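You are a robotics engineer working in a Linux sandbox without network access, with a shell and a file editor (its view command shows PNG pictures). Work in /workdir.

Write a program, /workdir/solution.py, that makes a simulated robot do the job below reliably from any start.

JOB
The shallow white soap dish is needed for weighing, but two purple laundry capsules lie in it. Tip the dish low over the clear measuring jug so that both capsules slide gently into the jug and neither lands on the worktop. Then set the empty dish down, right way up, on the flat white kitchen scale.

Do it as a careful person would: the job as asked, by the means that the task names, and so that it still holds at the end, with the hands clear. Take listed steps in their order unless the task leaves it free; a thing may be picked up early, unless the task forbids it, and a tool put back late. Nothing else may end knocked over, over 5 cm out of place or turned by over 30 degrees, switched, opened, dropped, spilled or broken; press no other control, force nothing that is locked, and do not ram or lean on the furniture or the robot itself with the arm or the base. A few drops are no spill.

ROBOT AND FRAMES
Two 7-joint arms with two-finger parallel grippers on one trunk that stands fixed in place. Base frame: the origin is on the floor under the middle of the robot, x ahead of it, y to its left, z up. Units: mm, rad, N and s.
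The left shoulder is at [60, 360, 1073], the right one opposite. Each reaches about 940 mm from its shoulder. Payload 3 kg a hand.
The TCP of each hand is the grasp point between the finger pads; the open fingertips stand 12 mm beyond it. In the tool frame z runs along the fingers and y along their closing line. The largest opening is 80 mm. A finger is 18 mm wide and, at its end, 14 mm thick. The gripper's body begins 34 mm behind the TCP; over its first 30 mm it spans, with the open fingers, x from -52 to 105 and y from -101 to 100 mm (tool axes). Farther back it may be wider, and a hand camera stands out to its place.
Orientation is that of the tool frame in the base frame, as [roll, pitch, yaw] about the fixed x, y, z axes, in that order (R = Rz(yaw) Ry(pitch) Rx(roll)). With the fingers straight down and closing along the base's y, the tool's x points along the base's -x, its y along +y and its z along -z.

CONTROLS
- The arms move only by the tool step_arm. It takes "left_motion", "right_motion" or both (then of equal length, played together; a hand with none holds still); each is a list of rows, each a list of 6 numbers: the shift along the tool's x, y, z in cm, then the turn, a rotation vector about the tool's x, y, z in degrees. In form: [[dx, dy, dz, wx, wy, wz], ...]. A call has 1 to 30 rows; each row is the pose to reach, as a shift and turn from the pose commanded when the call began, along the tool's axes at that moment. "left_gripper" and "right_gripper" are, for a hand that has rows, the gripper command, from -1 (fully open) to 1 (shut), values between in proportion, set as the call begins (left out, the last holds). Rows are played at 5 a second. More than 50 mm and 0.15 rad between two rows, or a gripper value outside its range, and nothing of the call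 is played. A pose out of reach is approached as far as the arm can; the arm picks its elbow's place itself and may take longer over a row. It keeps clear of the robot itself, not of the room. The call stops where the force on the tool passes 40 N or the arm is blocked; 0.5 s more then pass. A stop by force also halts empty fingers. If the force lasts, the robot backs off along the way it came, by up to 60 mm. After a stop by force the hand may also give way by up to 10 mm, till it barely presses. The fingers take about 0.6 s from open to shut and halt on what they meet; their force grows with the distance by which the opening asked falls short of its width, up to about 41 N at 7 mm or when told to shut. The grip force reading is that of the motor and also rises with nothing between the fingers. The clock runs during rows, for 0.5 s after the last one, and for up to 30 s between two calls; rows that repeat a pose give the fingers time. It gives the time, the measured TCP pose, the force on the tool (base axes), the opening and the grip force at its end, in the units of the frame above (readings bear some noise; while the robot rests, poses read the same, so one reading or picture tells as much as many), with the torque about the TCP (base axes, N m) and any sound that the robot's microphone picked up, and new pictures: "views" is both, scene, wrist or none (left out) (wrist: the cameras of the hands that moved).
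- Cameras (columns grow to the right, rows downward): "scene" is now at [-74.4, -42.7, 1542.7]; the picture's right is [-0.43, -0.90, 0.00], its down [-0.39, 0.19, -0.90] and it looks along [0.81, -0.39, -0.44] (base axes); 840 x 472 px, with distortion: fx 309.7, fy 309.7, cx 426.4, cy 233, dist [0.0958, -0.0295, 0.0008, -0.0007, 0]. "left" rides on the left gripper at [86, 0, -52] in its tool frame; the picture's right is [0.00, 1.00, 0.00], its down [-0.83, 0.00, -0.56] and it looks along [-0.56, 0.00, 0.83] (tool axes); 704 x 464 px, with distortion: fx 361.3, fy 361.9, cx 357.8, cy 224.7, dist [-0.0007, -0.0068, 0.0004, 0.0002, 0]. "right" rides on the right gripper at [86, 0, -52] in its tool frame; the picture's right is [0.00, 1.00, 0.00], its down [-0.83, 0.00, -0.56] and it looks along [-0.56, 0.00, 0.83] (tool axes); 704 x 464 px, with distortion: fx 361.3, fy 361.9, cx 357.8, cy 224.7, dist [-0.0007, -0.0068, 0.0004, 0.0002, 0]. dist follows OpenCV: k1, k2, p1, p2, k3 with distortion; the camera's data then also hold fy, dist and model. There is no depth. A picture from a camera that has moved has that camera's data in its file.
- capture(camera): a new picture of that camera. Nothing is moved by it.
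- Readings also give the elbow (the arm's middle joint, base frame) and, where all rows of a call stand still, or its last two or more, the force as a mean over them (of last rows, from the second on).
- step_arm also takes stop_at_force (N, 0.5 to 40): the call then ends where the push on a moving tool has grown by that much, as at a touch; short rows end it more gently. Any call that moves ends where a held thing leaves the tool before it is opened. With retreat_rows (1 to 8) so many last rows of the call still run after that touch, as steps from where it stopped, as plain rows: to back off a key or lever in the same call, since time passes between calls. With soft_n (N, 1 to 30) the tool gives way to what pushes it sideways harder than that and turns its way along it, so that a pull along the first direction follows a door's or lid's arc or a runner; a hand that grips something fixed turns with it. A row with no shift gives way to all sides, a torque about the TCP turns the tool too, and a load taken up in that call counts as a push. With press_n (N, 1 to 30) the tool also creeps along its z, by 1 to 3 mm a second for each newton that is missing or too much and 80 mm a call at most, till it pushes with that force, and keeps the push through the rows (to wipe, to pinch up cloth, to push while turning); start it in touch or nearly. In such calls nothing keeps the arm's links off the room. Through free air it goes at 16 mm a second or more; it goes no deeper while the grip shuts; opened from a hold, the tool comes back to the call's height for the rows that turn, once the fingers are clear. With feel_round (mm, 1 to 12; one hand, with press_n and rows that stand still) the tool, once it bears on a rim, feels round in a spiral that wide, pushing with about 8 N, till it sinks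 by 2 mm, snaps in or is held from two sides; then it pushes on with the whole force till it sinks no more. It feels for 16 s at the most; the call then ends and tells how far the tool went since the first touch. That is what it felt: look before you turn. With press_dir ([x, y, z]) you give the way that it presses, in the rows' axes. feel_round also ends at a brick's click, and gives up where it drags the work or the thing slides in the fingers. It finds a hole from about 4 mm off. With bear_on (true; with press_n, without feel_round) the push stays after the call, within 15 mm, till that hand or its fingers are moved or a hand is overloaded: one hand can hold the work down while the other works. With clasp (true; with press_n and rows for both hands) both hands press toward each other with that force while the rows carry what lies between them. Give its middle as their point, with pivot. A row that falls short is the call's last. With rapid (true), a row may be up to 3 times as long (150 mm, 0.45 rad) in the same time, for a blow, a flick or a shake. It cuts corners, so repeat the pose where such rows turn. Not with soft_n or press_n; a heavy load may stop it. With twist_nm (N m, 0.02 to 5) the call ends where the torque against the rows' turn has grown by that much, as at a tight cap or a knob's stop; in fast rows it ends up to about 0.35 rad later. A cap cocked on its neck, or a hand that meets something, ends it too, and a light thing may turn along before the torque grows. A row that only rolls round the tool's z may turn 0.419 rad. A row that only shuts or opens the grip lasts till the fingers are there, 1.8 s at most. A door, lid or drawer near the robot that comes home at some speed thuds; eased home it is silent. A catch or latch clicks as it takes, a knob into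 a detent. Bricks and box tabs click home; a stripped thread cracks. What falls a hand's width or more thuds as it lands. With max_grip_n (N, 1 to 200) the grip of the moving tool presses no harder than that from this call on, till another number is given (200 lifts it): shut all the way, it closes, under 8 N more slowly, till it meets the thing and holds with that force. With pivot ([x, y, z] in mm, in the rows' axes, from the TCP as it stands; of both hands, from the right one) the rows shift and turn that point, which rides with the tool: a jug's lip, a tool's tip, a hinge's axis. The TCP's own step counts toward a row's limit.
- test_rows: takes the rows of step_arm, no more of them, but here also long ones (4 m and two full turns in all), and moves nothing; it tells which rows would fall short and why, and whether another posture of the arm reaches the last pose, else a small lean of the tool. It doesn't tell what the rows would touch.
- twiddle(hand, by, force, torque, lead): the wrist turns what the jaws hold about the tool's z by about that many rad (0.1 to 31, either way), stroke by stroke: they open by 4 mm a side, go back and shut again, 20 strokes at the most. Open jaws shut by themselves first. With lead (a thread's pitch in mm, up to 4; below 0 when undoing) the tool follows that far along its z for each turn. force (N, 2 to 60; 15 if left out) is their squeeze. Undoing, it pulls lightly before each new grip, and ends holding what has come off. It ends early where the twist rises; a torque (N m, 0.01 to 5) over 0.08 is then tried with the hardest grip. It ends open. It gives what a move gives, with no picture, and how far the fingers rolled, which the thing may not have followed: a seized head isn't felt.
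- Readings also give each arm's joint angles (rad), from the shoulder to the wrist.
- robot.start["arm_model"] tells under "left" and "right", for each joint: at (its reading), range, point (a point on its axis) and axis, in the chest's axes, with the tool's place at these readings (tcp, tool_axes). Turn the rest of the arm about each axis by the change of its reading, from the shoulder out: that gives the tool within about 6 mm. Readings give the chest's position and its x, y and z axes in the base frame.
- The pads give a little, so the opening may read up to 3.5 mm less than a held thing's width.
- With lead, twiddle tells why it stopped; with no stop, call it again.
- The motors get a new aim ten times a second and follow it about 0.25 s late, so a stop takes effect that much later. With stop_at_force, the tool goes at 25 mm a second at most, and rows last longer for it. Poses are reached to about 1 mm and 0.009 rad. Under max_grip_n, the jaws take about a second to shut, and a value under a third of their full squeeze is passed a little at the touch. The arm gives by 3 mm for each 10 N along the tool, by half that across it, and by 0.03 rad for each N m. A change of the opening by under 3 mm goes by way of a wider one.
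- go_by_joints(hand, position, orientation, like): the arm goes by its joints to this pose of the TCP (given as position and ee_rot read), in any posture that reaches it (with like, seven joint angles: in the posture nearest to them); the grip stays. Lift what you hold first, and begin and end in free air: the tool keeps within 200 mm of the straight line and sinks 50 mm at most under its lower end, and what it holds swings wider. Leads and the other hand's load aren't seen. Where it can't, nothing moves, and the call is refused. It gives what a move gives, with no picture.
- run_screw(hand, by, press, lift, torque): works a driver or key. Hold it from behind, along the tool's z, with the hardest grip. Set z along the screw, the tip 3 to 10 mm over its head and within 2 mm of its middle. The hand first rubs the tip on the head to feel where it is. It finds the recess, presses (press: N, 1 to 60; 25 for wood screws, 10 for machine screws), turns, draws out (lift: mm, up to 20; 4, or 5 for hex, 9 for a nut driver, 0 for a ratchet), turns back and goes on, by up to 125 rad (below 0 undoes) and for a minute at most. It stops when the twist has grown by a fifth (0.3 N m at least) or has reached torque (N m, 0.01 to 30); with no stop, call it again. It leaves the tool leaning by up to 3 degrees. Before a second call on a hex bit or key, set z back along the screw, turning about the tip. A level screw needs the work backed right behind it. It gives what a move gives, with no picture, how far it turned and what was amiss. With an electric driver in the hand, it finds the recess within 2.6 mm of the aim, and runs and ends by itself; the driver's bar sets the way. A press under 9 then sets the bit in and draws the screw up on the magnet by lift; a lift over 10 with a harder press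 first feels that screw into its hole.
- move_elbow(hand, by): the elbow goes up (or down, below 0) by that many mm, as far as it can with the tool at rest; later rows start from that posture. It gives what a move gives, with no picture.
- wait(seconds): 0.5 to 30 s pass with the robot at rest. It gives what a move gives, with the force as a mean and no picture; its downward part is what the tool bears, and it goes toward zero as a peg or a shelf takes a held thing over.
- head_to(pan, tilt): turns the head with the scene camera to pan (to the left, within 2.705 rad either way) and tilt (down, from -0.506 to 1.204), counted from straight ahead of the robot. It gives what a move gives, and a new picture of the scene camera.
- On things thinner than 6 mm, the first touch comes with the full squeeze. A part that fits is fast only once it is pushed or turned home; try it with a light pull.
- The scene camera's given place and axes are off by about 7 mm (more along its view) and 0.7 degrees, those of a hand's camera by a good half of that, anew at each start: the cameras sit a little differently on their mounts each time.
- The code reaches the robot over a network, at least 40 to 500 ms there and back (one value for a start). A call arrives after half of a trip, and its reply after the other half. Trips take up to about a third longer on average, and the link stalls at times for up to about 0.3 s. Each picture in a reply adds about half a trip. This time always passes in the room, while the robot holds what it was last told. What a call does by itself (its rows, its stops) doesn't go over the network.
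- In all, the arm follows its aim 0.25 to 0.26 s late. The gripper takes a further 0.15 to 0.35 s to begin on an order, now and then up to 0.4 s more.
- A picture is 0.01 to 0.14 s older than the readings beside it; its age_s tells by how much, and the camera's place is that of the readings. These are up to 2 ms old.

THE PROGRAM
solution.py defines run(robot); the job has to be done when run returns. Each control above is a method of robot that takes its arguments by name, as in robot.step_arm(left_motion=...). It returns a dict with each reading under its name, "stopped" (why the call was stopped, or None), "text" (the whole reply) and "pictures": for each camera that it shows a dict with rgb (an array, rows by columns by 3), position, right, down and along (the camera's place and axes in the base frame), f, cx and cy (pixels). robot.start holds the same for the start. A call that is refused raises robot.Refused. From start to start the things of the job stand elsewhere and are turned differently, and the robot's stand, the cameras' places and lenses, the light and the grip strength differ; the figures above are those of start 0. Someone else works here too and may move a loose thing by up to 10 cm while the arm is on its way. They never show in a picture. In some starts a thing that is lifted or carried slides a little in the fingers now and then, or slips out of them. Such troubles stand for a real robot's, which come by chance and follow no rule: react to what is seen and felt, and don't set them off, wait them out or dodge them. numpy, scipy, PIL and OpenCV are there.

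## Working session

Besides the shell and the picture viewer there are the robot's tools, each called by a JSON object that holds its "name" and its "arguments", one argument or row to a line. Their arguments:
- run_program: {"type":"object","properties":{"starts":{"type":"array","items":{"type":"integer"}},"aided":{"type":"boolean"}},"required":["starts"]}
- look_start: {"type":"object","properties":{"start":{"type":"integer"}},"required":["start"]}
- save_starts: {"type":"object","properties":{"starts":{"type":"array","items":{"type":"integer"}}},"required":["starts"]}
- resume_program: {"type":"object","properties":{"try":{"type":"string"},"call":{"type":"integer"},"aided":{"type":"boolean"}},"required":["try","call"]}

Start 0 reads:
t: 0.0
left_position: [471.0, 115.3, 1364.7]
left_ee_rot: [-3.142, 0.0, 3.142]
left_force: [0.4, -0.1, -0.6]
left_ft_torque: [-0.01, -0.02, -0.01]
left_grip_width: 79.7
left_grasp_force: 0.1
left_joint angles: [0.422, -0.138, 0.101, 1.461, 0.014, 1.819, 0.525]
left_elbow: [91.1, 334.7, 1397.2]
right_position: [404.4, -268.1, 1430.5]
right_ee_rot: [3.141, 0.0, 3.141]
right_force: [-0.8, 0.7, -0.2]
right_ft_torque: [0.01, -0.03, -0.01]
right_grip_width: 80.1
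right_grasp_force: 0.0
right_joint angles: [0.072, -0.389, 0.12, 1.506, 0.051, 2.021, 0.206]
right_elbow: [15.2, -350.8, 1393.3]
chest position: [-0.1, 0.1, 1073.0]
chest axes: [[1.0, 0.0, 0.0], [0.0, 1.0, 0.0], [0.0, 0.0, 1.0]]
head pan, tilt: [-0.443, 0.45]
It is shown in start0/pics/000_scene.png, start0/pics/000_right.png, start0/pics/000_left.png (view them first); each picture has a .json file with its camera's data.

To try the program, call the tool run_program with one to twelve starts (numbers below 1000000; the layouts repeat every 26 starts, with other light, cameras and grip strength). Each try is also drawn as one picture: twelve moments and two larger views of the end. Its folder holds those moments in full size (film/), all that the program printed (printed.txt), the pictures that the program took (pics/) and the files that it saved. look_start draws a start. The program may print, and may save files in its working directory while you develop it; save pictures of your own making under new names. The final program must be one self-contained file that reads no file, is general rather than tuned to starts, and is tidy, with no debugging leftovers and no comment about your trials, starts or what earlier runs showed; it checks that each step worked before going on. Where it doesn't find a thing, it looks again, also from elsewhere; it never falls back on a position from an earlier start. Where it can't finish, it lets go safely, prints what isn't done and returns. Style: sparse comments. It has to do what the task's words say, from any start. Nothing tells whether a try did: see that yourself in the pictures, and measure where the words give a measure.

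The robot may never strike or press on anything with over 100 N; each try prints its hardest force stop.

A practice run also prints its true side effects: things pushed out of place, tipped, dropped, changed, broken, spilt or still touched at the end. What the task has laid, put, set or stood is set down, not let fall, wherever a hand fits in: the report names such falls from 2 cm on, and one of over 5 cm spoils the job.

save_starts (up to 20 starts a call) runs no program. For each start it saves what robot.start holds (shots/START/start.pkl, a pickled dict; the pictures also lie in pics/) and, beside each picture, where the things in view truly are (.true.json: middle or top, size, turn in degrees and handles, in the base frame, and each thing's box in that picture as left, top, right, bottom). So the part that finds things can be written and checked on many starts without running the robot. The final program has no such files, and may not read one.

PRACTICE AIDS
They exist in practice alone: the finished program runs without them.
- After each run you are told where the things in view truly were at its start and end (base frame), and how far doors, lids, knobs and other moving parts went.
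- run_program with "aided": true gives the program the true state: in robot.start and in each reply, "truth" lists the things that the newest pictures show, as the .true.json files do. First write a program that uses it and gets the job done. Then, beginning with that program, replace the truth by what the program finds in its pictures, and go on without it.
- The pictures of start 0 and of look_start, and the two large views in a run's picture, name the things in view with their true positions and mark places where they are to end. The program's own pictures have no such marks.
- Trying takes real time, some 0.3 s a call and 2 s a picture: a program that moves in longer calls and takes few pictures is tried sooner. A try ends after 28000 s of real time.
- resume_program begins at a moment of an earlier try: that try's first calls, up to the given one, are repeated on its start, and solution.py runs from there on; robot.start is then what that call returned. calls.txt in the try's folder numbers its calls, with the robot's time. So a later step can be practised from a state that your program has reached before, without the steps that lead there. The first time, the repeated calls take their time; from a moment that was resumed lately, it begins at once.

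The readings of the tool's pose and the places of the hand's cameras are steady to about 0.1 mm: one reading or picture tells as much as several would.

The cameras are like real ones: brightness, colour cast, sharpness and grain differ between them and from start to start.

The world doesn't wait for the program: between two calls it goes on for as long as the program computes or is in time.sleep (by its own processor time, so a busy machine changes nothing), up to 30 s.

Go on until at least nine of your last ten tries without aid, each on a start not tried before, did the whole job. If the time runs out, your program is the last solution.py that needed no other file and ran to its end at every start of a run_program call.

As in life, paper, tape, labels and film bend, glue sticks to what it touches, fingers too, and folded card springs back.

```bash
cd /workdir; ls -laR . | head -50; cat start0/pics/*.json; nproc; free -g; python3 -c "import cv2, scipy, numpy; print(cv2.__version__, scipy.__version__, numpy.__version__)"; pip list 2>/dev/null
```

```text
.:
total 16
drwxr-xr-x  4 agent agent 4096 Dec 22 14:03 .
drwxr-xr-x 22 root  root  4096 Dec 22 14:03 ..
drwxr-xr-x  2 agent agent 4096 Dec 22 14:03 pics
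drwxr-xr-x  3 agent agent 4096 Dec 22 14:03 start0

./pics:
total 8
drwxr-xr-x 2 agent agent 4096 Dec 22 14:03 .
drwxr-xr-x 4 agent agent 4096 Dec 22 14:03 ..

./start0:
total 12
drwxr-xr-x 3 agent agent 4096 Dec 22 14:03 .
drwxr-xr-x 4 agent agent 4096 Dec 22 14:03 ..
drwxr-xr-x 2 agent agent 4096 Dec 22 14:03 pics

./start0/pics:
total 1308
drwxr-xr-x 2 agent agent   4096 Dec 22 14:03 .
drwxr-xr-x 3 agent agent   4096 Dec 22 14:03 ..
-rw-r--r-- 1 agent agent    271 Jan  1  1970 000_left.json
-rw-r--r-- 1 agent agent 398698 Jan  1  1970 000_left.png
-rw-r--r-- 1 agent agent    271 Jan  1  1970 000_right.json
-rw-r--r-- 1 agent agent 441518 Jan  1  1970 000_right.png
-rw-r--r-- 1 agent agent    275 Jan  1  1970 000_scene.json
-rw-r--r-- 1 agent agent 472692 Jan  1  1970 000_scene.png
{"position": [385.6, 115.5, 1416.7], "right": [0.0002, 1.0, -0.0014], "down": [0.8271, 0.0006, 0.562], "along": [0.562, -0.0012, -0.8271], "f": 361.3, "cx": 357.8, "cy": 224.7, "fy": 361.9, "dist": [-0.0007, -0.0068, 0.0004, 0.0002, 0], "model": "radial", "age_s": 0.047}{"position": [317.7, -267.3, 1482.5], "right": [0.0, 1.0, -0.0014], "down": [0.8272, 0.0008, 0.5618], "along": [0.5618, -0.0011, -0.8272], "f": 361.3, "cx": 357.8, "cy": 224.7, "fy": 361.9, "dist": [-0.0007, -0.0068, 0.0004, 0.0002, 0], "model": "radial", "age_s": 0.046}{"position": [-74.4, -42.7, 1542.7], "right": [-0.4297, -0.903, 0.0], "down": [-0.3935, 0.1873, -0.9001], "along": [0.8127, -0.3868, -0.4358], "f": 309.7, "cx": 426.4, "cy": 233.0, "fy": 309.7, "dist": [0.0958, -0.0295, 0.0008, -0.0007, 0], "model": "radial", "age_s": 0.033}2
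               total        used        free      shared  buff/cache   available
Mem:               3           0           3           0           0           3
Swap:              0           0           0
4.12.0 1.16.1 2.3.5
```

View /workdir/start0/pics/000_scene.png

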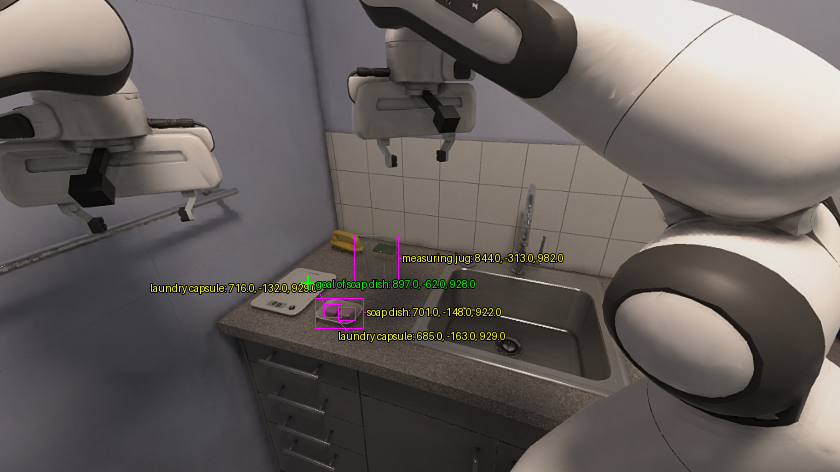

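View /workdir/start0/pics/000_right.png

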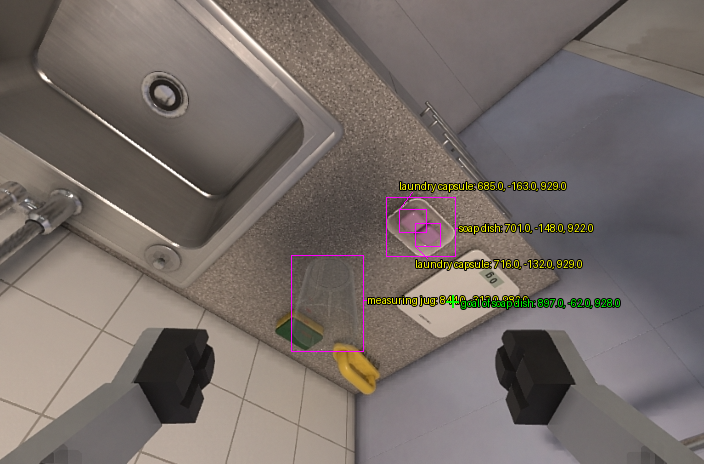

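View /workdir/start0/pics/000_left.png

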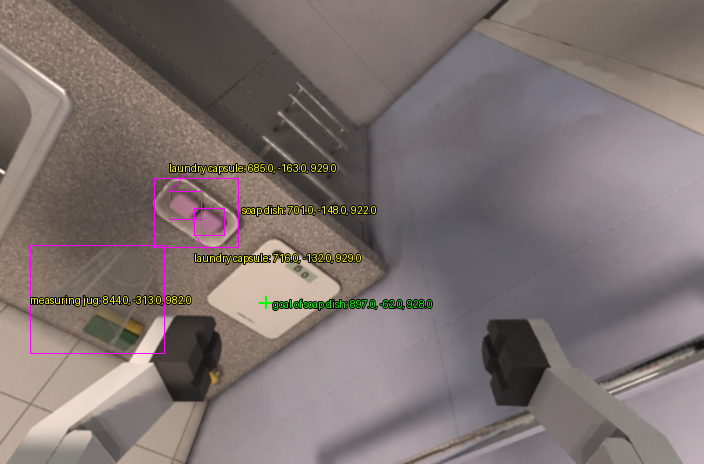

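{"name": "save_starts", "arguments": {
  "starts": [0,1,2,3,4,5,6,7,8,9,10,11,12,13,14,15,16,17,18,19]
}}

```text
shots/0: start.pkl, pics/000_scene.true.json, pics/000_right.true.json, pics/000_left.true.json
shots/1: start.pkl, pics/000_scene.true.json, pics/000_right.true.json, pics/000_left.true.json
shots/2: start.pkl, pics/000_scene.true.json, pics/000_right.true.json, pics/000_left.true.json
shots/3: start.pkl, pics/000_scene.true.json, pics/000_right.true.json, pics/000_left.true.json
shots/4: start.pkl, pics/000_scene.true.json, pics/000_right.true.json, pics/000_left.true.json
shots/5: start.pkl, pics/000_scene.true.json, pics/000_right.true.json, pics/000_left.true.json
shots/6: start.pkl, pics/000_scene.true.json, pics/000_right.true.json, pics/000_left.true.json
shots/7: start.pkl, pics/000_scene.true.json, pics/000_right.true.json, pics/000_left.true.json
shots/8: start.pkl, pics/000_scene.true.json, pics/000_right.true.json, pics/000_left.true.json
shots/9: start.pkl, pics/000_scene.true.json, pics/000_right.true.json, pics/000_left.true.json
shots/10: start.pkl, pics/000_scene.true.json, pics/000_right.true.json, pics/000_left.true.json
shots/11: start.pkl, pics/000_scene.true.json, pics/000_right.true.json, pics/000_left.true.json
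shots/12: start.pkl, pics/000_scene.true.json, pics/000_right.true.json, pics/000_left.true.json
shots/13: start.pkl, pics/000_scene.true.json, pics/000_right.true.json, pics/000_left.true.json
shots/14: start.pkl, pics/000_scene.true.json, pics/000_right.true.json, pics/000_left.true.json
shots/15: start.pkl, pics/000_scene.true.json, pics/000_right.true.json, pics/000_left.true.json
shots/16: start.pkl, pics/000_scene.true.json, pics/000_right.true.json, pics/000_left.true.json
shots/17: start.pkl, pics/000_scene.true.json, pics/000_right.true.json, pics/000_left.true.json
shots/18: start.pkl, pics/000_scene.true.json, pics/000_right.true.json, pics/000_left.true.json
shots/19: start.pkl, pics/000_scene.true.json, pics/000_right.true.json, pics/000_left.true.json
```

{"name": "look_start", "arguments": {
  "start": 1
}}

```text
t: 0.0
left_position: [334.9, 25.6, 1386.2]
left_ee_rot: [-3.141, 0.0, -3.142]
left_force: [0.5, 0.5, 0.3]
left_ft_torque: [-0.04, 0.03, 0.01]
left_grip_width: 79.7
left_grasp_force: 0.1
left_joint angles: [0.572, -0.255, 0.241, 1.513, 0.063, 1.876, 0.826]
left_elbow: [49.3, 344.4, 1401.0]
right_position: [373.3, -309.7, 1434.2]
right_ee_rot: [-3.141, 0.0, 3.142]
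right_force: [0.5, -1.3, 0.3]
right_ft_torque: [0.02, -0.02, -0.02]
right_grip_width: 80.1
right_grasp_force: 0.0
right_joint angles: [0.054, -0.483, 0.059, 1.576, 0.031, 2.049, 0.12]
right_elbow: [-14.1, -359.1, 1391.6]
chest position: [-0.2, -0.1, 1073.2]
chest axes: [[1.0, -0.0002, 0.0], [0.0002, 1.0, 0.0], [0.0, 0.0, 1.0]]
head pan, tilt: [-0.511, 0.517]
pictures: runs/002_start1/pics/000_scene.png, runs/002_start1/pics/000_right.png, runs/002_start1/pics/000_left.png
```

```bash
cd /workdir; cat shots/0/pics/*.true.json; echo; python3 -c "
import pickle, pprint
d=pickle.load(open('shots/0/start.pkl','rb'))
for k,v in d.items():
    if k=='pictures':
        for c,p in v.items(): print(c,{a:(b if a!='rgb' else b.shape) for a,b in p.items()})
    else: print(k, repr(v))
"; ls shots/0/pics
```

```text
{"time_s": 0.0, "things": [{"name": "soap dish", "centre": [701.0, -148.0, 922.0], "size": [125.0, 90.0, 24.0], "yaw": 45.0, "tilt": 0, "foot_top_z": [910.0, 934.0], "box": [154, 178, 238, 247]}, {"name": "measuring jug", "centre": [844.0, -313.0, 982.0], "size": [173.0, 120.0, 145.0], "yaw": 38.0, "tilt": 0, "foot_top_z": [910.0, 1055.0], "handles": [[907.0, -263.0, 990.0]], "box": [30, 245, 164, 353]}, {"name": "laundry capsule", "centre": [685.0, -163.0, 929.0], "size": [40.0, 37.0, 19.0], "yaw": 45.0, "tilt": 0, "foot_top_z": [919.0, 938.0], "box": [169, 191, 201, 219]}, {"name": "laundry capsule", "centre": [716.0, -132.0, 929.0], "size": [40.0, 37.0, 19.0], "yaw": 45.0, "tilt": 0, "foot_top_z": [919.0, 938.0], "box": [194, 208, 224, 235]}, {"name": "kitchen scale pan", "top": [897.0, -62.0, 928.0], "size": [146.0, 140.0], "yaw": -135.0}]}{"time_s": 0.0, "things": [{"name": "soap dish", "centre": [701.0, -148.0, 922.0], "size": [125.0, 90.0, 24.0], "yaw": 45.0, "tilt":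 0, "foot_top_z": [910.0, 934.0], "box": [386, 197, 455, 256]}, {"name": "measuring jug", "centre": [844.0, -313.0, 982.0], "size": [173.0, 120.0, 145.0], "yaw": 38.0, "tilt": 0, "foot_top_z": [910.0, 1055.0], "handles": [[907.0, -263.0, 990.0]], "box": [291, 255, 363, 351]}, {"name": "laundry capsule", "centre": [685.0, -163.0, 929.0], "size": [40.0, 37.0, 19.0], "yaw": 45.0, "tilt": 0, "foot_top_z": [919.0, 938.0], "box": [399, 209, 426, 232]}, {"name": "laundry capsule", "centre": [716.0, -132.0, 929.0], "size": [40.0, 37.0, 19.0], "yaw": 45.0, "tilt": 0, "foot_top_z": [919.0, 938.0], "box": [415, 223, 440, 246]}, {"name": "kitchen scale pan", "top": [897.0, -62.0, 928.0], "size": [146.0, 140.0], "yaw": -135.0}]}{"time_s": 0.0, "things": [{"name": "soap dish", "centre": [701.0, -148.0, 922.0], "size": [125.0, 90.0, 24.0], "yaw": 45.0, "tilt": 0, "foot_top_z": [910.0, 934.0], "box": [315, 298, 363, 328]}, {"name": "measuring jug", "centre": [844.0, -313.0, 982.0], "size": [173.0, 120.0, 145.0], "yaw": 38.0, "tilt": 0, "foot_top_z": [910.0, 1055.0], "handles": [[907.0, -263.0, 990.0]], "box": [354, 235, 398, 287]}, {"name": "laundry capsule", "centre": [685.0, -163.0, 929.0], "size": [40.0, 37.0, 19.0], "yaw": 45.0, "tilt": 0, "foot_top_z": [919.0, 938.0], "box": [338, 307, 355, 320]}, {"name": "laundry capsule", "centre": [716.0, -132.0, 929.0], "size": [40.0, 37.0, 19.0], "yaw": 45.0, "tilt": 0, "foot_top_z": [919.0, 938.0], "box": [324, 304, 341, 317]}, {"name": "kitchen scale pan", "top": [897.0, -62.0, 928.0], "size": [146.0, 140.0], "yaw": -135.0}]}
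stopped None
text 't: 0.0\nleft_position: [471.0, 115.3, 1364.7]\nleft_ee_rot: [-3.142, 0.0, 3.142]\nleft_force: [0.4, -0.1, -0.6]\nleft_ft_torque: [-0.01, -0.02, -0.01]\nleft_grip_width: 79.7\nleft_grasp_force: 0.1\nleft_joint angles: [0.422, -0.138, 0.101, 1.461, 0.014, 1.819, 0.525]\nleft_elbow: [91.1, 334.7, 1397.2]\nright_position: [404.4, -268.1, 1430.5]\nright_ee_rot: [3.141, 0.0, 3.141]\nright_force: [-0.8, 0.7, -0.2]\nright_ft_torque: [0.01, -0.03, -0.01]\nright_grip_width: 80.1\nright_grasp_force: 0.0\nright_joint angles: [0.072, -0.389, 0.12, 1.506, 0.051, 2.021, 0.206]\nright_elbow: [15.2, -350.8, 1393.3]\nchest position: [-0.1, 0.1, 1073.0]\nchest axes: [[1.0, 0.0, 0.0], [0.0, 1.0, 0.0], [0.0, 0.0, 1.0]]\nhead pan, tilt: [-0.443, 0.45]'
t 0.0
left_position [471.0, 115.3, 1364.7]
left_ee_rot [-3.142, 0.0, 3.142]
left_force [0.4, -0.1, -0.6]
left_ft_torque [-0.01, -0.02, -0.01]
left_grip_width 79.7
left_grasp_force 0.1
left_joint angles [0.422, -0.138, 0.101, 1.461, 0.014, 1.819, 0.525]
left_elbow [91.1, 334.7, 1397.2]
right_position [404.4, -268.1, 1430.5]
right_ee_rot [3.141, 0.0, 3.141]
right_force [-0.8, 0.7, -0.2]
right_ft_torque [0.01, -0.03, -0.01]
right_grip_width 80.1
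right_grasp_force 0.0
right_joint angles [0.072, -0.389, 0.12, 1.506, 0.051, 2.021, 0.206]
right_elbow [15.2, -350.8, 1393.3]
chest position [-0.1, 0.1, 1073.0]
chest axes [[1.0, 0.0, 0.0], [0.0, 1.0, 0.0], [0.0, 0.0, 1.0]]
head pan, tilt [-0.443, 0.45]
scene {'position': array([ -74.4,  -42.7, 1542.7]), 'right': array([-0.4297, -0.903 ,  0.    ]), 'down': array([-0.3935,  0.1873, -0.9001]), 'along': array([ 0.8127, -0.3868, -0.4358]), 'f': 309.7, 'cx': 426.4, 'cy': 233.0, 'fy': 309.7, 'dist': array([ 0.0958, -0.0295,  0.0008, -0.0007,  0.    ]), 'model': 'radial', 'age_s': 0.033, 'rgb': (472, 840, 3)}
right {'position': array([ 317.7, -267.3, 1482.5]), 'right': array([ 0.    ,  1.    , -0.0014]), 'down': array([8.272e-01, 8.000e-04, 5.618e-01]), 'along': array([ 0.5618, -0.0011, -0.8272]), 'f': 361.3, 'cx': 357.8, 'cy': 224.7, 'fy': 361.9, 'dist': array([-0.0007, -0.0068,  0.0004,  0.0002,  0.    ]), 'model': 'radial', 'age_s': 0.046, 'rgb': (464, 704, 3)}
left {'position': array([ 385.6,  115.5, 1416.7]), 'right': array([ 2.0e-04,  1.0e+00, -1.4e-03]), 'down': array([8.271e-01, 6.000e-04, 5.620e-01]), 'along': array([ 0.562 , -0.0012, -0.8271]), 'f': 361.3, 'cx': 357.8, 'cy': 224.7, 'fy': 361.9, 'dist': array([-0.0007, -0.0068,  0.0004,  0.0002,  0.    ]), 'model': 'radial', 'age_s': 0.047, 'rgb': (464, 704, 3)}
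arm_model {'left': {'at': [0.4222, -0.13823, 0.10036, 1.46049, 0.01431, 1.81846, 0.52517], 'range': [[-2.86234, 2.86234], [-1.72788, 1.72788], [-2.86234, 2.86234], [0.10472, 3.03687], [-2.86234, 2.86234], [-0.57596, 3.12414], [-3.64774, 2.07694]], 'point': [[60.0, 360.0, 0.0], [60.0, 360.0, 0.0], [20.3, 377.8, 313.0], [91.1, 337.0, 324.3], [395.1, 159.5, 498.4], [395.1, 159.5, 498.4], [471.2, 115.3, 391.5]], 'axis': [[0.0, 0.0, -1.0], [0.4098, 0.9122, 0.0], [0.1257, -0.0565, -0.9905], [0.4983, 0.8669, 0.0138], [-0.8388, 0.486, -0.2452], [0.5014, 0.8652, 0.0], [-0.0001, 0.0001, 1.0]], 'slides': [False, False, False, False, False, False, False], 'tcp': [471.2, 115.3, 291.5], 'tool_axes': [[-1.0, 0.0001, -0.0001], [0.0001, 1.0, -0.0001], [0.0001, -0.0001, -1.0]]}, 'right': {'at': [0.07208, -0.38851, 0.12008, 1.50692, 0.05044, 2.02022, 0.20525], 'range': [[-2.86234, 2.86234], [-1.72788, 1.72788], [-2.86234, 2.86234], [0.10472, 3.03687], [-2.86234, 2.86234], [-0.57596, 3.12414], [-3.64774, 2.07694]], 'point': [[60.0, -360.0, 0.0], [60.0, -360.0, 0.0], [-59.4, -368.6, 292.4], [15.5, -353.3, 323.5], [318.2, -286.0, 564.5], [318.2, -286.0, 564.5], [404.3, -268.1, 457.5]], 'axis': [[0.0, 0.0, 1.0], [-0.072, 0.9974, 0.0], [-0.3779, -0.0273, 0.9255], [-0.1822, 0.9822, -0.0454], [0.8818, 0.1836, 0.4345], [-0.2039, 0.979, 0.0], [0.0, 0.0, -1.0]], 'slides': [False, False, False, False, False, False, False], 'tcp': [404.3, -268.1, 357.5], 'tool_axes': [[-1.0, -0.0001, 0.0], [-0.0001, 1.0, 0.0], [0.0, 0.0, -1.0]]}}
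000_left.json
000_left.png
000_left.true.json
000_right.json
000_right.png
000_right.true.json
000_scene.json
000_scene.png
000_scene.true.json
```

{"name": "save_starts", "arguments": {
  "starts": [20,21,22,23,24,25,26,27,28,29]
}}

```text
shots/20: start.pkl, pics/000_scene.true.json, pics/000_right.true.json, pics/000_left.true.json
shots/21: start.pkl, pics/000_scene.true.json, pics/000_right.true.json, pics/000_left.true.json
shots/22: start.pkl, pics/000_scene.true.json, pics/000_right.true.json, pics/000_left.true.json
shots/23: start.pkl, pics/000_scene.true.json, pics/000_right.true.json, pics/000_left.true.json
shots/24: start.pkl, pics/000_scene.true.json, pics/000_right.true.json, pics/000_left.true.json
shots/25: start.pkl, pics/000_scene.true.json, pics/000_right.true.json, pics/000_left.true.json
shots/26: start.pkl, pics/000_scene.true.json, pics/000_right.true.json, pics/000_left.true.json
shots/27: start.pkl, pics/000_scene.true.json, pics/000_right.true.json, pics/000_left.true.json
shots/28: start.pkl, pics/000_scene.true.json, pics/000_right.true.json, pics/000_left.true.json
shots/29: start.pkl, pics/000_scene.true.json, pics/000_right.true.json, pics/000_left.true.json
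```

```bash
cd /workdir; cat > tab.py <<'E'
import json,glob,pickle
for s in range(30):
    T={}
    seen=[]
    for c in ['scene','right','left']:
        j=json.load(open(f'shots/{s}/pics/000_{c}.true.json'))
        seen.append(''.join(t['name'][0] for t in j['things']))
        for t in j['things']:
            T.setdefault(t['name'],t)
    d=pickle.load(open(f'shots/{s}/start.pkl','rb'))
    f=lambda n:(T[n].get('centre',T[n].get('top')),T[n]['size'],T[n]['yaw']) if n in T else None
    print(s,seen,'D',f('soap dish'),'J',f('measuring jug'),'S',f('kitchen scale pan'), 'C', f('laundry capsule')[1:])
    print('     ',d['left_position'],d['right_position'],d['head pan, tilt'], set(T)-{'soap dish','measuring jug','kitchen scale pan','laundry capsule'})
E
python3 tab.py
python3 - <<'E'
import cv2,numpy as np
for k in range(0,30,6):
    ims=[cv2.imread(f'/workdir/shots/{s}/pics/000_right.png') for s in range(k,k+6)]
    cv2.imwrite(f'/workdir/pics/m_right{k}.png',np.vstack([np.hstack(ims[i:i+2]) for i in (0,2,4)]))
    ims=[cv2.imread(f'/workdir/shots/{s}/pics/000_scene.png') for s in range(k,k+6)]
    cv2.imwrite(f'/workdir/pics/m_scene{k}.png',np.vstack([np.hstack(ims[i:i+2]) for i in (0,2,4)]))
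E
```

```text
0 ['smllk', 'smllk', 'smllk'] D ([701.0, -148.0, 922.0], [125.0, 90.0, 24.0], 45.0) J ([844.0, -313.0, 982.0], [173.0, 120.0, 145.0], 38.0) S ([897.0, -62.0, 928.0], [146.0, 140.0], -135.0) C ([40.0, 37.0, 19.0], 45.0)
      [471.0, 115.3, 1364.7] [404.4, -268.1, 1430.5] [-0.443, 0.45] set()
1 ['smllk', 'smllk', 'smllk'] D ([623.0, -171.0, 922.0], [125.0, 90.0, 24.0], 45.0) J ([708.0, -305.0, 982.0], [173.0, 120.0, 145.0], 27.0) S ([820.0, -84.0, 928.0], [146.0, 140.0], -135.0) C ([40.0, 37.0, 19.0], 45.0)
      [334.9, 25.6, 1386.2] [373.3, -309.7, 1434.2] [-0.511, 0.517] set()
2 ['smllkt', 'smllkt', 'smllkt'] D ([535.0, 170.0, 922.0], [125.0, 90.0, 24.0], 90.0) J ([694.0, 144.0, 982.0], [173.0, 120.0, 145.0], 93.0) S ([613.0, 370.0, 928.0], [146.0, 140.0], -90.0) C ([40.0, 37.0, 19.0], 90.0)
      [422.8, 398.6, 1404.5] [485.1, -9.8, 1315.9] [0.466, 0.658] {'tap spout'}
3 ['smllkt', 'smllkt', 'smllkt'] D ([609.0, -156.0, 922.0], [125.0, 90.0, 24.0], 45.0) J ([725.0, -378.0, 982.0], [173.0, 120.0, 145.0], 22.0) S ([805.0, -70.0, 928.0], [146.0, 140.0], -135.0) C ([40.0, 37.0, 19.0], 45.0)
      [335.4, 18.1, 1392.0] [481.5, -452.8, 1367.1] [-0.11, 0.74] {'tap spout'}
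4 ['smllkt', 'smllkt', 'smllkt'] D ([675.0, -174.0, 922.0], [125.0, 90.0, 24.0], 45.0) J ([747.0, -404.0, 982.0], [173.0, 120.0, 145.0], -73.0) S ([871.0, -88.0, 928.0], [146.0, 140.0], -135.0) C ([40.0, 37.0, 19.0], 45.0)
      [407.4, 51.3, 1388.1] [496.7, -358.2, 1389.0] [-0.3, 0.599] {'tap spout'}
5 ['smllk', 'smllk', 'smllk'] D ([498.0, 270.0, 922.0], [125.0, 90.0, 24.0], 90.0) J ([661.0, 250.0, 982.0], [173.0, 120.0, 145.0], -92.0) S ([576.0, 470.0, 928.0], [146.0, 140.0], -90.0) C ([40.0, 37.0, 19.0], 90.0)
      [349.8, 387.1, 1431.9] [335.8, 6.2, 1390.9] [0.286, 0.707] set()
6 ['smllkt', 'smllkt', 'smllkt'] D ([579.0, -197.0, 922.0], [125.0, 90.0, 24.0], 45.0) J ([677.0, -383.0, 982.0], [173.0, 120.0, 145.0], -95.0) S ([776.0, -111.0, 928.0], [146.0, 140.0], -135.0) C ([40.0, 37.0, 19.0], 45.0)
      [335.9, 9.3, 1390.5] [490.5, -456.2, 1351.5] [-0.127, 0.639] {'tap spout'}
7 ['smllkt', 'smllkt', 'smllkt'] D ([633.0, -180.0, 922.0], [125.0, 90.0, 24.0], 45.0) J ([757.0, -361.0, 982.0], [173.0, 120.0, 145.0], 11.0) S ([829.0, -94.0, 928.0], [146.0, 140.0], -135.0) C ([40.0, 37.0, 19.0], 45.0)
      [334.5, 29.6, 1424.2] [487.0, -441.5, 1394.7] [-0.147, 0.438] {'tap spout'}
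8 ['smllkt', 'smllkt', 'smllkt'] D ([671.0, -178.0, 922.0], [125.0, 90.0, 24.0], 45.0) J ([777.0, -409.0, 982.0], [173.0, 120.0, 145.0], -166.0) S ([868.0, -91.0, 928.0], [146.0, 140.0], -135.0) C ([40.0, 37.0, 19.0], 45.0)
      [409.0, 34.6, 1386.5] [440.5, -435.4, 1431.0] [-0.042, 0.459] {'tap spout'}
9 ['smllk', 'smllk', 'smllk'] D ([585.0, -133.0, 922.0], [125.0, 90.0, 24.0], 45.0) J ([695.0, -297.0, 982.0], [173.0, 120.0, 145.0], -85.0) S ([782.0, -47.0, 928.0], [146.0, 140.0], -135.0) C ([40.0, 37.0, 19.0], 45.0)
      [330.4, 59.9, 1429.0] [451.6, -321.2, 1416.4] [-0.522, 0.435] set()
10 ['smllkt', 'smllkt', 'smllkt'] D ([662.0, -187.0, 922.0], [125.0, 90.0, 24.0], 45.0) J ([821.0, -363.0, 982.0], [173.0, 120.0, 145.0], 67.0) S ([858.0, -100.0, 928.0], [146.0, 140.0], -135.0) C ([40.0, 37.0, 19.0], 45.0)
      [406.3, 60.3, 1356.1] [433.6, -411.9, 1345.6] [-0.182, 0.478] {'tap spout'}
11 ['smllkt', 'smllkt', 'smllkt'] D ([566.0, -283.0, 922.0], [125.0, 90.0, 24.0], 45.0) J ([696.0, -379.0, 982.0], [173.0, 120.0, 145.0], 45.0) S ([762.0, -197.0, 928.0], [146.0, 140.0], -135.0) C ([40.0, 37.0, 19.0], 45.0)
      [335.9, 1.9, 1425.1] [377.1, -423.9, 1347.0] [-0.192, 0.475] {'tap spout'}
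12 ['smllk', 'smllk', 'smllk'] D ([591.0, -209.0, 922.0], [125.0, 90.0, 24.0], 45.0) J ([663.0, -377.0, 982.0], [173.0, 120.0, 145.0], -13.0) S ([788.0, -123.0, 928.0], [146.0, 140.0], -135.0) C ([40.0, 37.0, 19.0], 45.0)
      [409.2, 33.0, 1363.4] [423.8, -410.5, 1373.4] [-0.288, 0.56] set()
13 ['smllk', 'smllk', 'smllk'] D ([573.0, -276.0, 922.0], [125.0, 90.0, 24.0], 45.0) J ([734.0, -429.0, 982.0], [173.0, 120.0, 145.0], 105.0) S ([769.0, -190.0, 928.0], [146.0, 140.0], -135.0) C ([40.0, 37.0, 19.0], 45.0)
      [334.3, -31.2, 1400.8] [397.6, -385.6, 1377.5] [-0.281, 0.588] set()
14 ['smllk', 'smllk', 'smllk'] D ([576.0, -194.0, 922.0], [125.0, 90.0, 24.0], 45.0) J ([727.0, -306.0, 982.0], [173.0, 120.0, 145.0], 142.0) S ([772.0, -107.0, 928.0], [146.0, 140.0], -135.0) C ([40.0, 37.0, 19.0], 45.0)
      [403.8, 73.8, 1397.2] [389.0, -290.1, 1436.2] [-0.463, 0.496] set()
15 ['smllk', 'smllk', 'smllk'] D ([586.0, -204.0, 922.0], [125.0, 90.0, 24.0], 45.0) J ([698.0, -325.0, 982.0], [173.0, 120.0, 145.0], 36.0) S ([783.0, -118.0, 928.0], [146.0, 140.0], -135.0) C ([40.0, 37.0, 19.0], 45.0)
      [333.2, 42.3, 1440.1] [427.2, -343.6, 1351.6] [-0.166, 0.456] set()
16 ['smllk', 'smllk', 'smllk'] D ([680.0, -169.0, 922.0], [125.0, 90.0, 24.0], 45.0) J ([779.0, -314.0, 982.0], [173.0, 120.0, 145.0], 132.0) S ([876.0, -83.0, 928.0], [146.0, 140.0], -135.0) C ([40.0, 37.0, 19.0], 45.0)
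      [408.1, 43.7, 1380.9] [440.3, -265.6, 1404.9] [-0.295, 0.632] set()
17 ['smllk', 'smllk', 'smllk'] D ([559.0, -177.0, 922.0], [125.0, 90.0, 24.0], 45.0) J ([743.0, -324.0, 982.0], [173.0, 120.0, 145.0], 140.0) S ([756.0, -91.0, 928.0], [146.0, 140.0], -135.0) C ([40.0, 37.0, 19.0], 45.0)
      [409.6, 27.8, 1367.3] [520.2, -364.4, 1389.2] [-0.267, 0.635] set()
18 ['smllk', 'smllk', 'smllk'] D ([658.0, -135.0, 922.0], [125.0, 90.0, 24.0], 45.0) J ([835.0, -295.0, 982.0], [173.0, 120.0, 145.0], -37.0) S ([855.0, -49.0, 928.0], [146.0, 140.0], -135.0) C ([40.0, 37.0, 19.0], 45.0)
      [400.4, 90.0, 1377.9] [437.0, -297.6, 1362.3] [-0.258, 0.52] set()
19 ['smllkt', 'smllkt', 'smllkt'] D ([639.0, -139.0, 922.0], [125.0, 90.0, 24.0], 45.0) J ([687.0, -281.0, 982.0], [173.0, 120.0, 145.0], 39.0) S ([836.0, -52.0, 928.0], [146.0, 140.0], -135.0) C ([40.0, 37.0, 19.0], 45.0)
      [476.9, 88.4, 1360.6] [442.6, -384.0, 1427.5] [-0.349, 0.689] {'tap spout'}
20 ['smllk', 'smllk', 'smllk'] D ([612.0, -160.0, 922.0], [125.0, 90.0, 24.0], 45.0) J ([665.0, -328.0, 982.0], [173.0, 120.0, 145.0], 50.0) S ([809.0, -74.0, 928.0], [146.0, 140.0], -135.0) C ([40.0, 37.0, 19.0], 45.0)
      [328.8, 68.9, 1423.5] [469.7, -349.0, 1364.5] [-0.365, 0.471] set()
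21 ['smllk', 'smllk', 'smllk'] D ([580.0, -199.0, 922.0], [125.0, 90.0, 24.0], 45.0) J ([721.0, -370.0, 982.0], [173.0, 120.0, 145.0], 133.0) S ([777.0, -113.0, 928.0], [146.0, 140.0], -135.0) C ([40.0, 37.0, 19.0], 45.0)
      [410.3, 11.3, 1372.2] [464.9, -355.7, 1362.9] [-0.096, 0.609] set()
22 ['smllk', 'smllk', 'smllk'] D ([578.0, -200.0, 922.0], [125.0, 90.0, 24.0], 45.0) J ([730.0, -361.0, 982.0], [173.0, 120.0, 145.0], -8.0) S ([775.0, -113.0, 928.0], [146.0, 140.0], -135.0) C ([40.0, 37.0, 19.0], 45.0)
      [331.5, 54.2, 1440.3] [383.8, -296.9, 1416.6] [0.038, 0.476] set()
23 ['smllk', 'smllk', 'smllk'] D ([590.0, -137.0, 922.0], [125.0, 90.0, 24.0], 45.0) J ([788.0, -297.0, 982.0], [173.0, 120.0, 145.0], 40.0) S ([786.0, -51.0, 928.0], [146.0, 140.0], -135.0) C ([40.0, 37.0, 19.0], 45.0)
      [326.7, 77.6, 1423.2] [413.0, -254.8, 1442.8] [-0.18, 0.63] set()
24 ['smllk', 'smllk', 'smllk'] D ([586.0, -262.0, 922.0], [125.0, 90.0, 24.0], 45.0) J ([724.0, -359.0, 982.0], [173.0, 120.0, 145.0], 134.0) S ([783.0, -176.0, 928.0], [146.0, 140.0], -135.0) C ([40.0, 37.0, 19.0], 45.0)
      [410.5, -5.2, 1316.1] [421.3, -352.1, 1338.9] [0.056, 0.585] set()
25 ['smllk', 'smllk', 'smllk'] D ([622.0, -99.0, 922.0], [125.0, 90.0, 24.0], 45.0) J ([698.0, -228.0, 982.0], [173.0, 120.0, 145.0], 34.0) S ([819.0, -13.0, 928.0], [146.0, 140.0], -135.0) C ([40.0, 37.0, 19.0], 45.0)
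      [461.0, 151.2, 1356.7] [407.2, -264.4, 1445.4] [-0.445, 0.705] set()
26 ['smllkt', 'smllkt', 'smllkt'] D ([701.0, -148.0, 922.0], [125.0, 90.0, 24.0], 45.0) J ([844.0, -313.0, 982.0], [173.0, 120.0, 145.0], 38.0) S ([897.0, -62.0, 928.0], [146.0, 140.0], -135.0) C ([40.0, 37.0, 19.0], 45.0)
      [323.9, 89.1, 1425.7] [529.1, -332.7, 1350.7] [0.126, 0.705] {'tap spout'}
27 ['smllk', 'smllk', 'smllk'] D ([623.0, -171.0, 922.0], [125.0, 90.0, 24.0], 45.0) J ([708.0, -305.0, 982.0], [173.0, 120.0, 145.0], 27.0) S ([820.0, -84.0, 928.0], [146.0, 140.0], -135.0) C ([40.0, 37.0, 19.0], 45.0)
      [405.8, 62.0, 1382.8] [465.7, -387.6, 1423.5] [-0.438, 0.424] set()
28 ['smllk', 'smllk', 'smllk'] D ([535.0, 170.0, 922.0], [125.0, 90.0, 24.0], 90.0) J ([694.0, 144.0, 982.0], [173.0, 120.0, 145.0], 93.0) S ([613.0, 370.0, 928.0], [146.0, 140.0], -90.0) C ([40.0, 37.0, 19.0], 90.0)
      [380.1, 301.7, 1413.3] [333.6, -38.8, 1407.2] [0.077, 0.717] set()
29 ['smllkt', 'smllkt', 'smllkt'] D ([609.0, -156.0, 922.0], [125.0, 90.0, 24.0], 45.0) J ([725.0, -378.0, 982.0], [173.0, 120.0, 145.0], 22.0) S ([805.0, -70.0, 928.0], [146.0, 140.0], -135.0) C ([40.0, 37.0, 19.0], 45.0)
      [408.3, 42.5, 1366.6] [439.3, -377.4, 1375.1] [-0.328, 0.546] {'tap spout'}
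```

View /workdir/pics/m_right0.png

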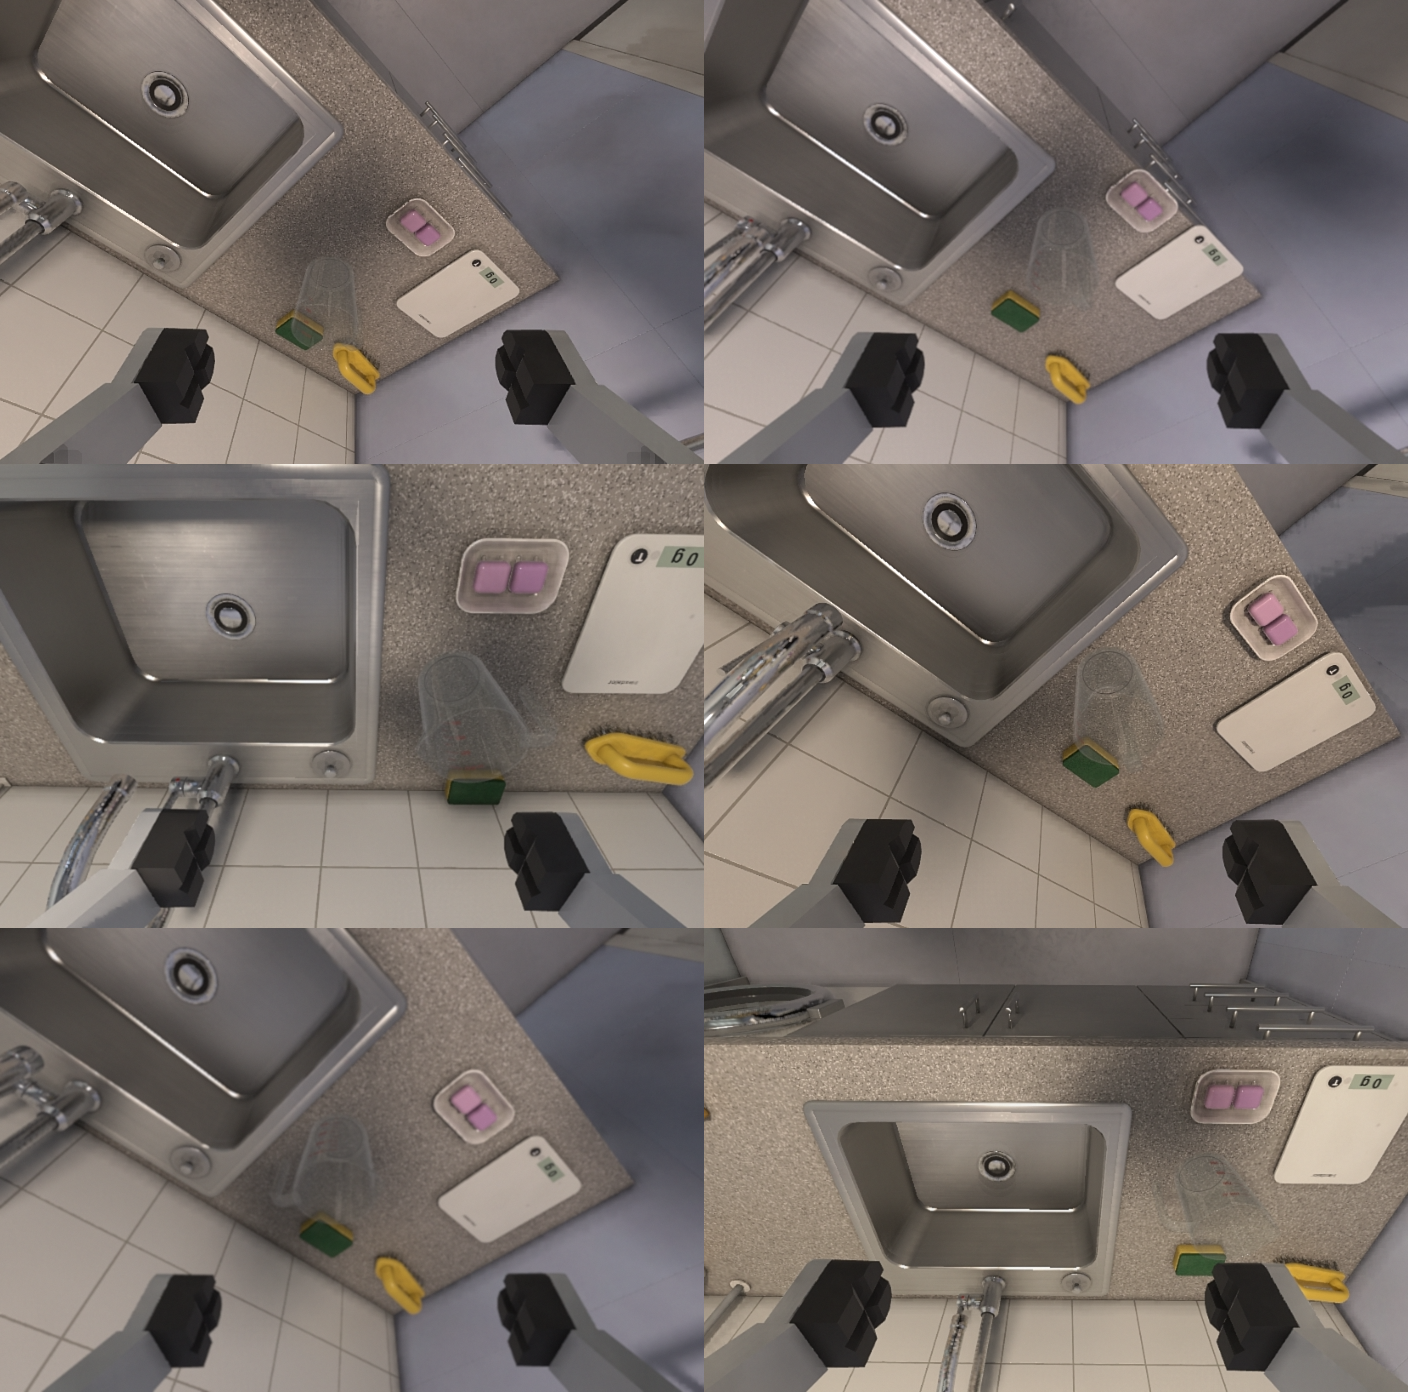

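View /workdir/pics/m_scene0.png

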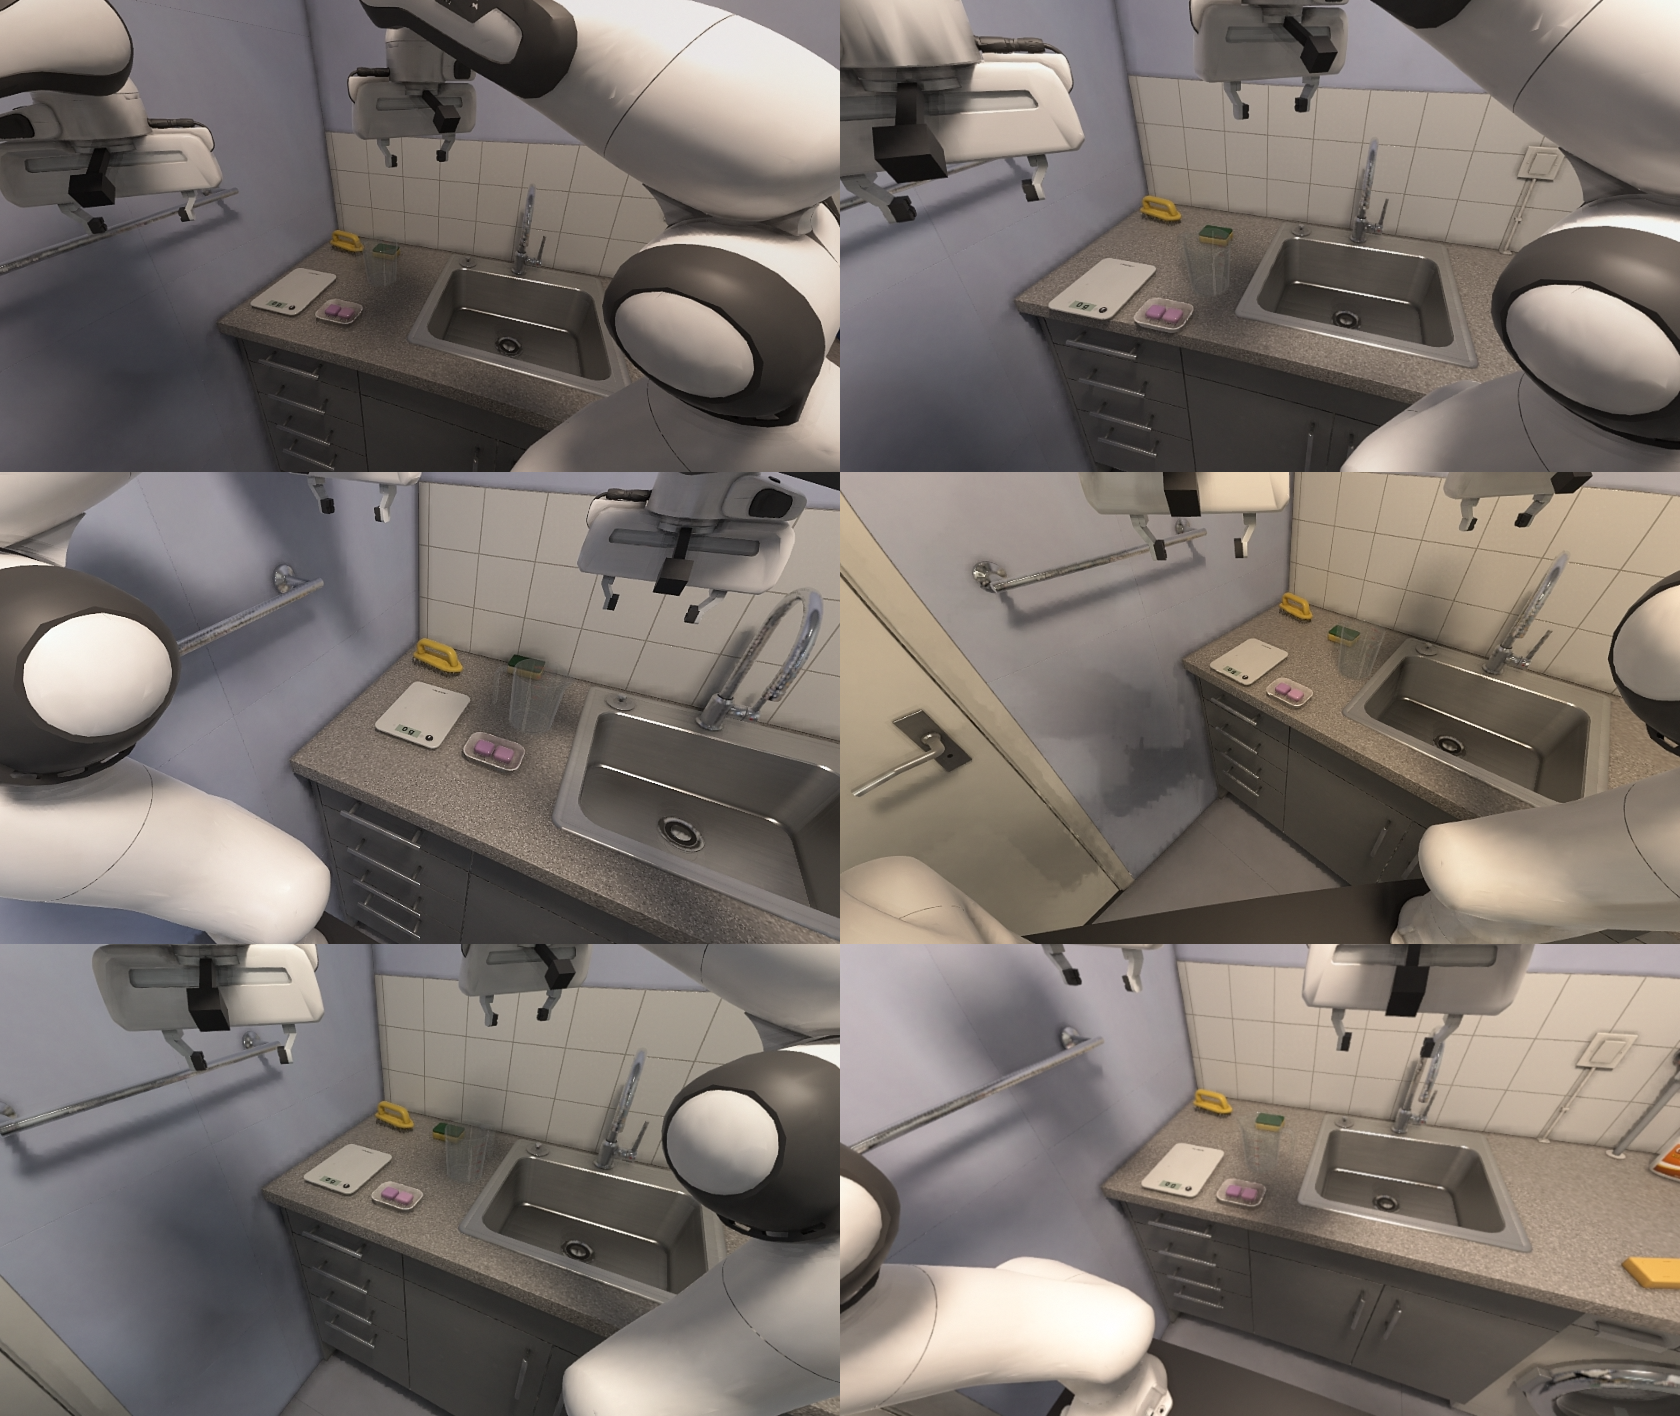

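```bash
mkdir -p /workdir/dev; cd /workdir; cat > dev/base.py <<'E'
import math, pickle
import cv2
import numpy as np
from scipy.spatial.transform import Rotation as Rot

CAM_AT = np.array([86.0, 0.0, -52.0])
CAM_AXES = np.array([[0, 1, 0], [-0.8271, 0, -0.562], [-0.562, 0, 0.8271]]).T

def unit(v):
    v = np.asarray(v, float); return v / np.linalg.norm(v)
def rot(axis, deg):
    return Rot.from_rotvec(unit(axis) * math.radians(deg)).as_matrix()
def pose(R, p):
    T = np.eye(4); T[:3, :3] = R; T[:3, 3] = p; return T
DOWN = np.diag([-1.0, 1, -1])
def read_pose(r, hand):
    return pose(Rot.from_euler('xyz', r[hand + '_ee_rot']).as_matrix(), r[hand + '_position'])
def between(A, B, mm=40, rad=0.12):
    d = B[:3, 3] - A[:3, 3]
    w = Rot.from_matrix(A[:3, :3].T @ B[:3, :3]).as_rotvec()
    n = max(1, math.ceil(max(np.linalg.norm(d) / mm, np.linalg.norm(w) / rad)))
    return [pose(A[:3, :3] @ Rot.from_rotvec(w * k / n).as_matrix(), A[:3, 3] + d * k / n) for k in range(1, n + 1)]
def rows(A, Ts):
    Ai = np.linalg.inv(A); out = []
    for T in Ts:
        D = Ai @ T
        out.append([float(x) for x in list(D[:3, 3] / 10) + list(np.degrees(Rot.from_matrix(D[:3, :3]).as_rotvec()))])
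    return out
class Arm:
    def __init__(s, robot, hand):
        s.robot, s.hand, s.r = robot, hand, robot.start
    @property
    def T(s): return read_pose(s.r, s.hand)
    def play(s, Ts, grip=None, views=None, **kw):
        A = s.T
        while Ts:
            part, Ts = Ts[:30], Ts[30:]
            a = {s.hand + '_motion': rows(A, part)}
            if grip is not None: a[s.hand + '_gripper'] = grip
            if views and not Ts: a['views'] = views
            s.r = s.robot.step_arm(**a, **kw)
            A = part[-1]
            if s.r['stopped']:
                print('STOPPED', s.r['stopped']); break
        return s.r
    def go(s, T, mm=40, rad=0.12, **kw):
        r = s.play(between(s.T, T, mm, rad), **kw)
        e = np.linalg.inv(T) @ s.T
        print('go', T[:3, 3].round(), 'err', e[:3, 3].round(1), np.degrees(Rot.from_matrix(e[:3, :3]).as_rotvec()).round(1), 'q', r[s.hand + '_joint angles'], 'F', r[s.hand + '_force'], 'w', r[s.hand+'_grip_width'])
        return r
def look_pose(target, azim, pitch, dist):
    """camera looks at target, heading azim, pitch below the horizon"""
    R = rot([0, 0, 1], azim) @ rot([0, 1, 0], pitch - 55.8) @ DOWN
    along = R @ CAM_AXES[:, 2]
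    return pose(R, np.asarray(target) - along * dist - R @ CAM_AT)
E
cat > dev/ex1.py <<'E'
def run(robot):
    tr = robot.start['truth']
    print(tr)
    if isinstance(tr, dict): tr = tr['things']
    T = {t['name']: t for t in tr}
    D = np.array(T['soap dish']['centre']); J = np.array(T['measuring jug']['centre']); S = np.array(T['kitchen scale pan']['top'])
    a = Arm(robot, 'right')
    y = T['soap dish']['yaw']
    out = []
    for tg, az, pi, di in [(D, 0, 70, 330), (D, y - 90, 88, 230), (D, y - 90, 55, 200), (D, y - 90, 30, 240), (D, y-20, 35, 240), (J, 0, 60, 400), (J, -30, 35, 350),(J, -10, 35, 350), (J, 0, 50, 300), (J, 0, 80, 330), (S, 20, 60, 350)]:
        r = a.go(look_pose(tg, az, pi, di), views='wrist')
        out.append(r)
    print(r['text'])
    pickle.dump(out, open('views.pkl', 'wb'))
E
cat dev/base.py dev/ex1.py > solution.py
```

```text
(no output)
```

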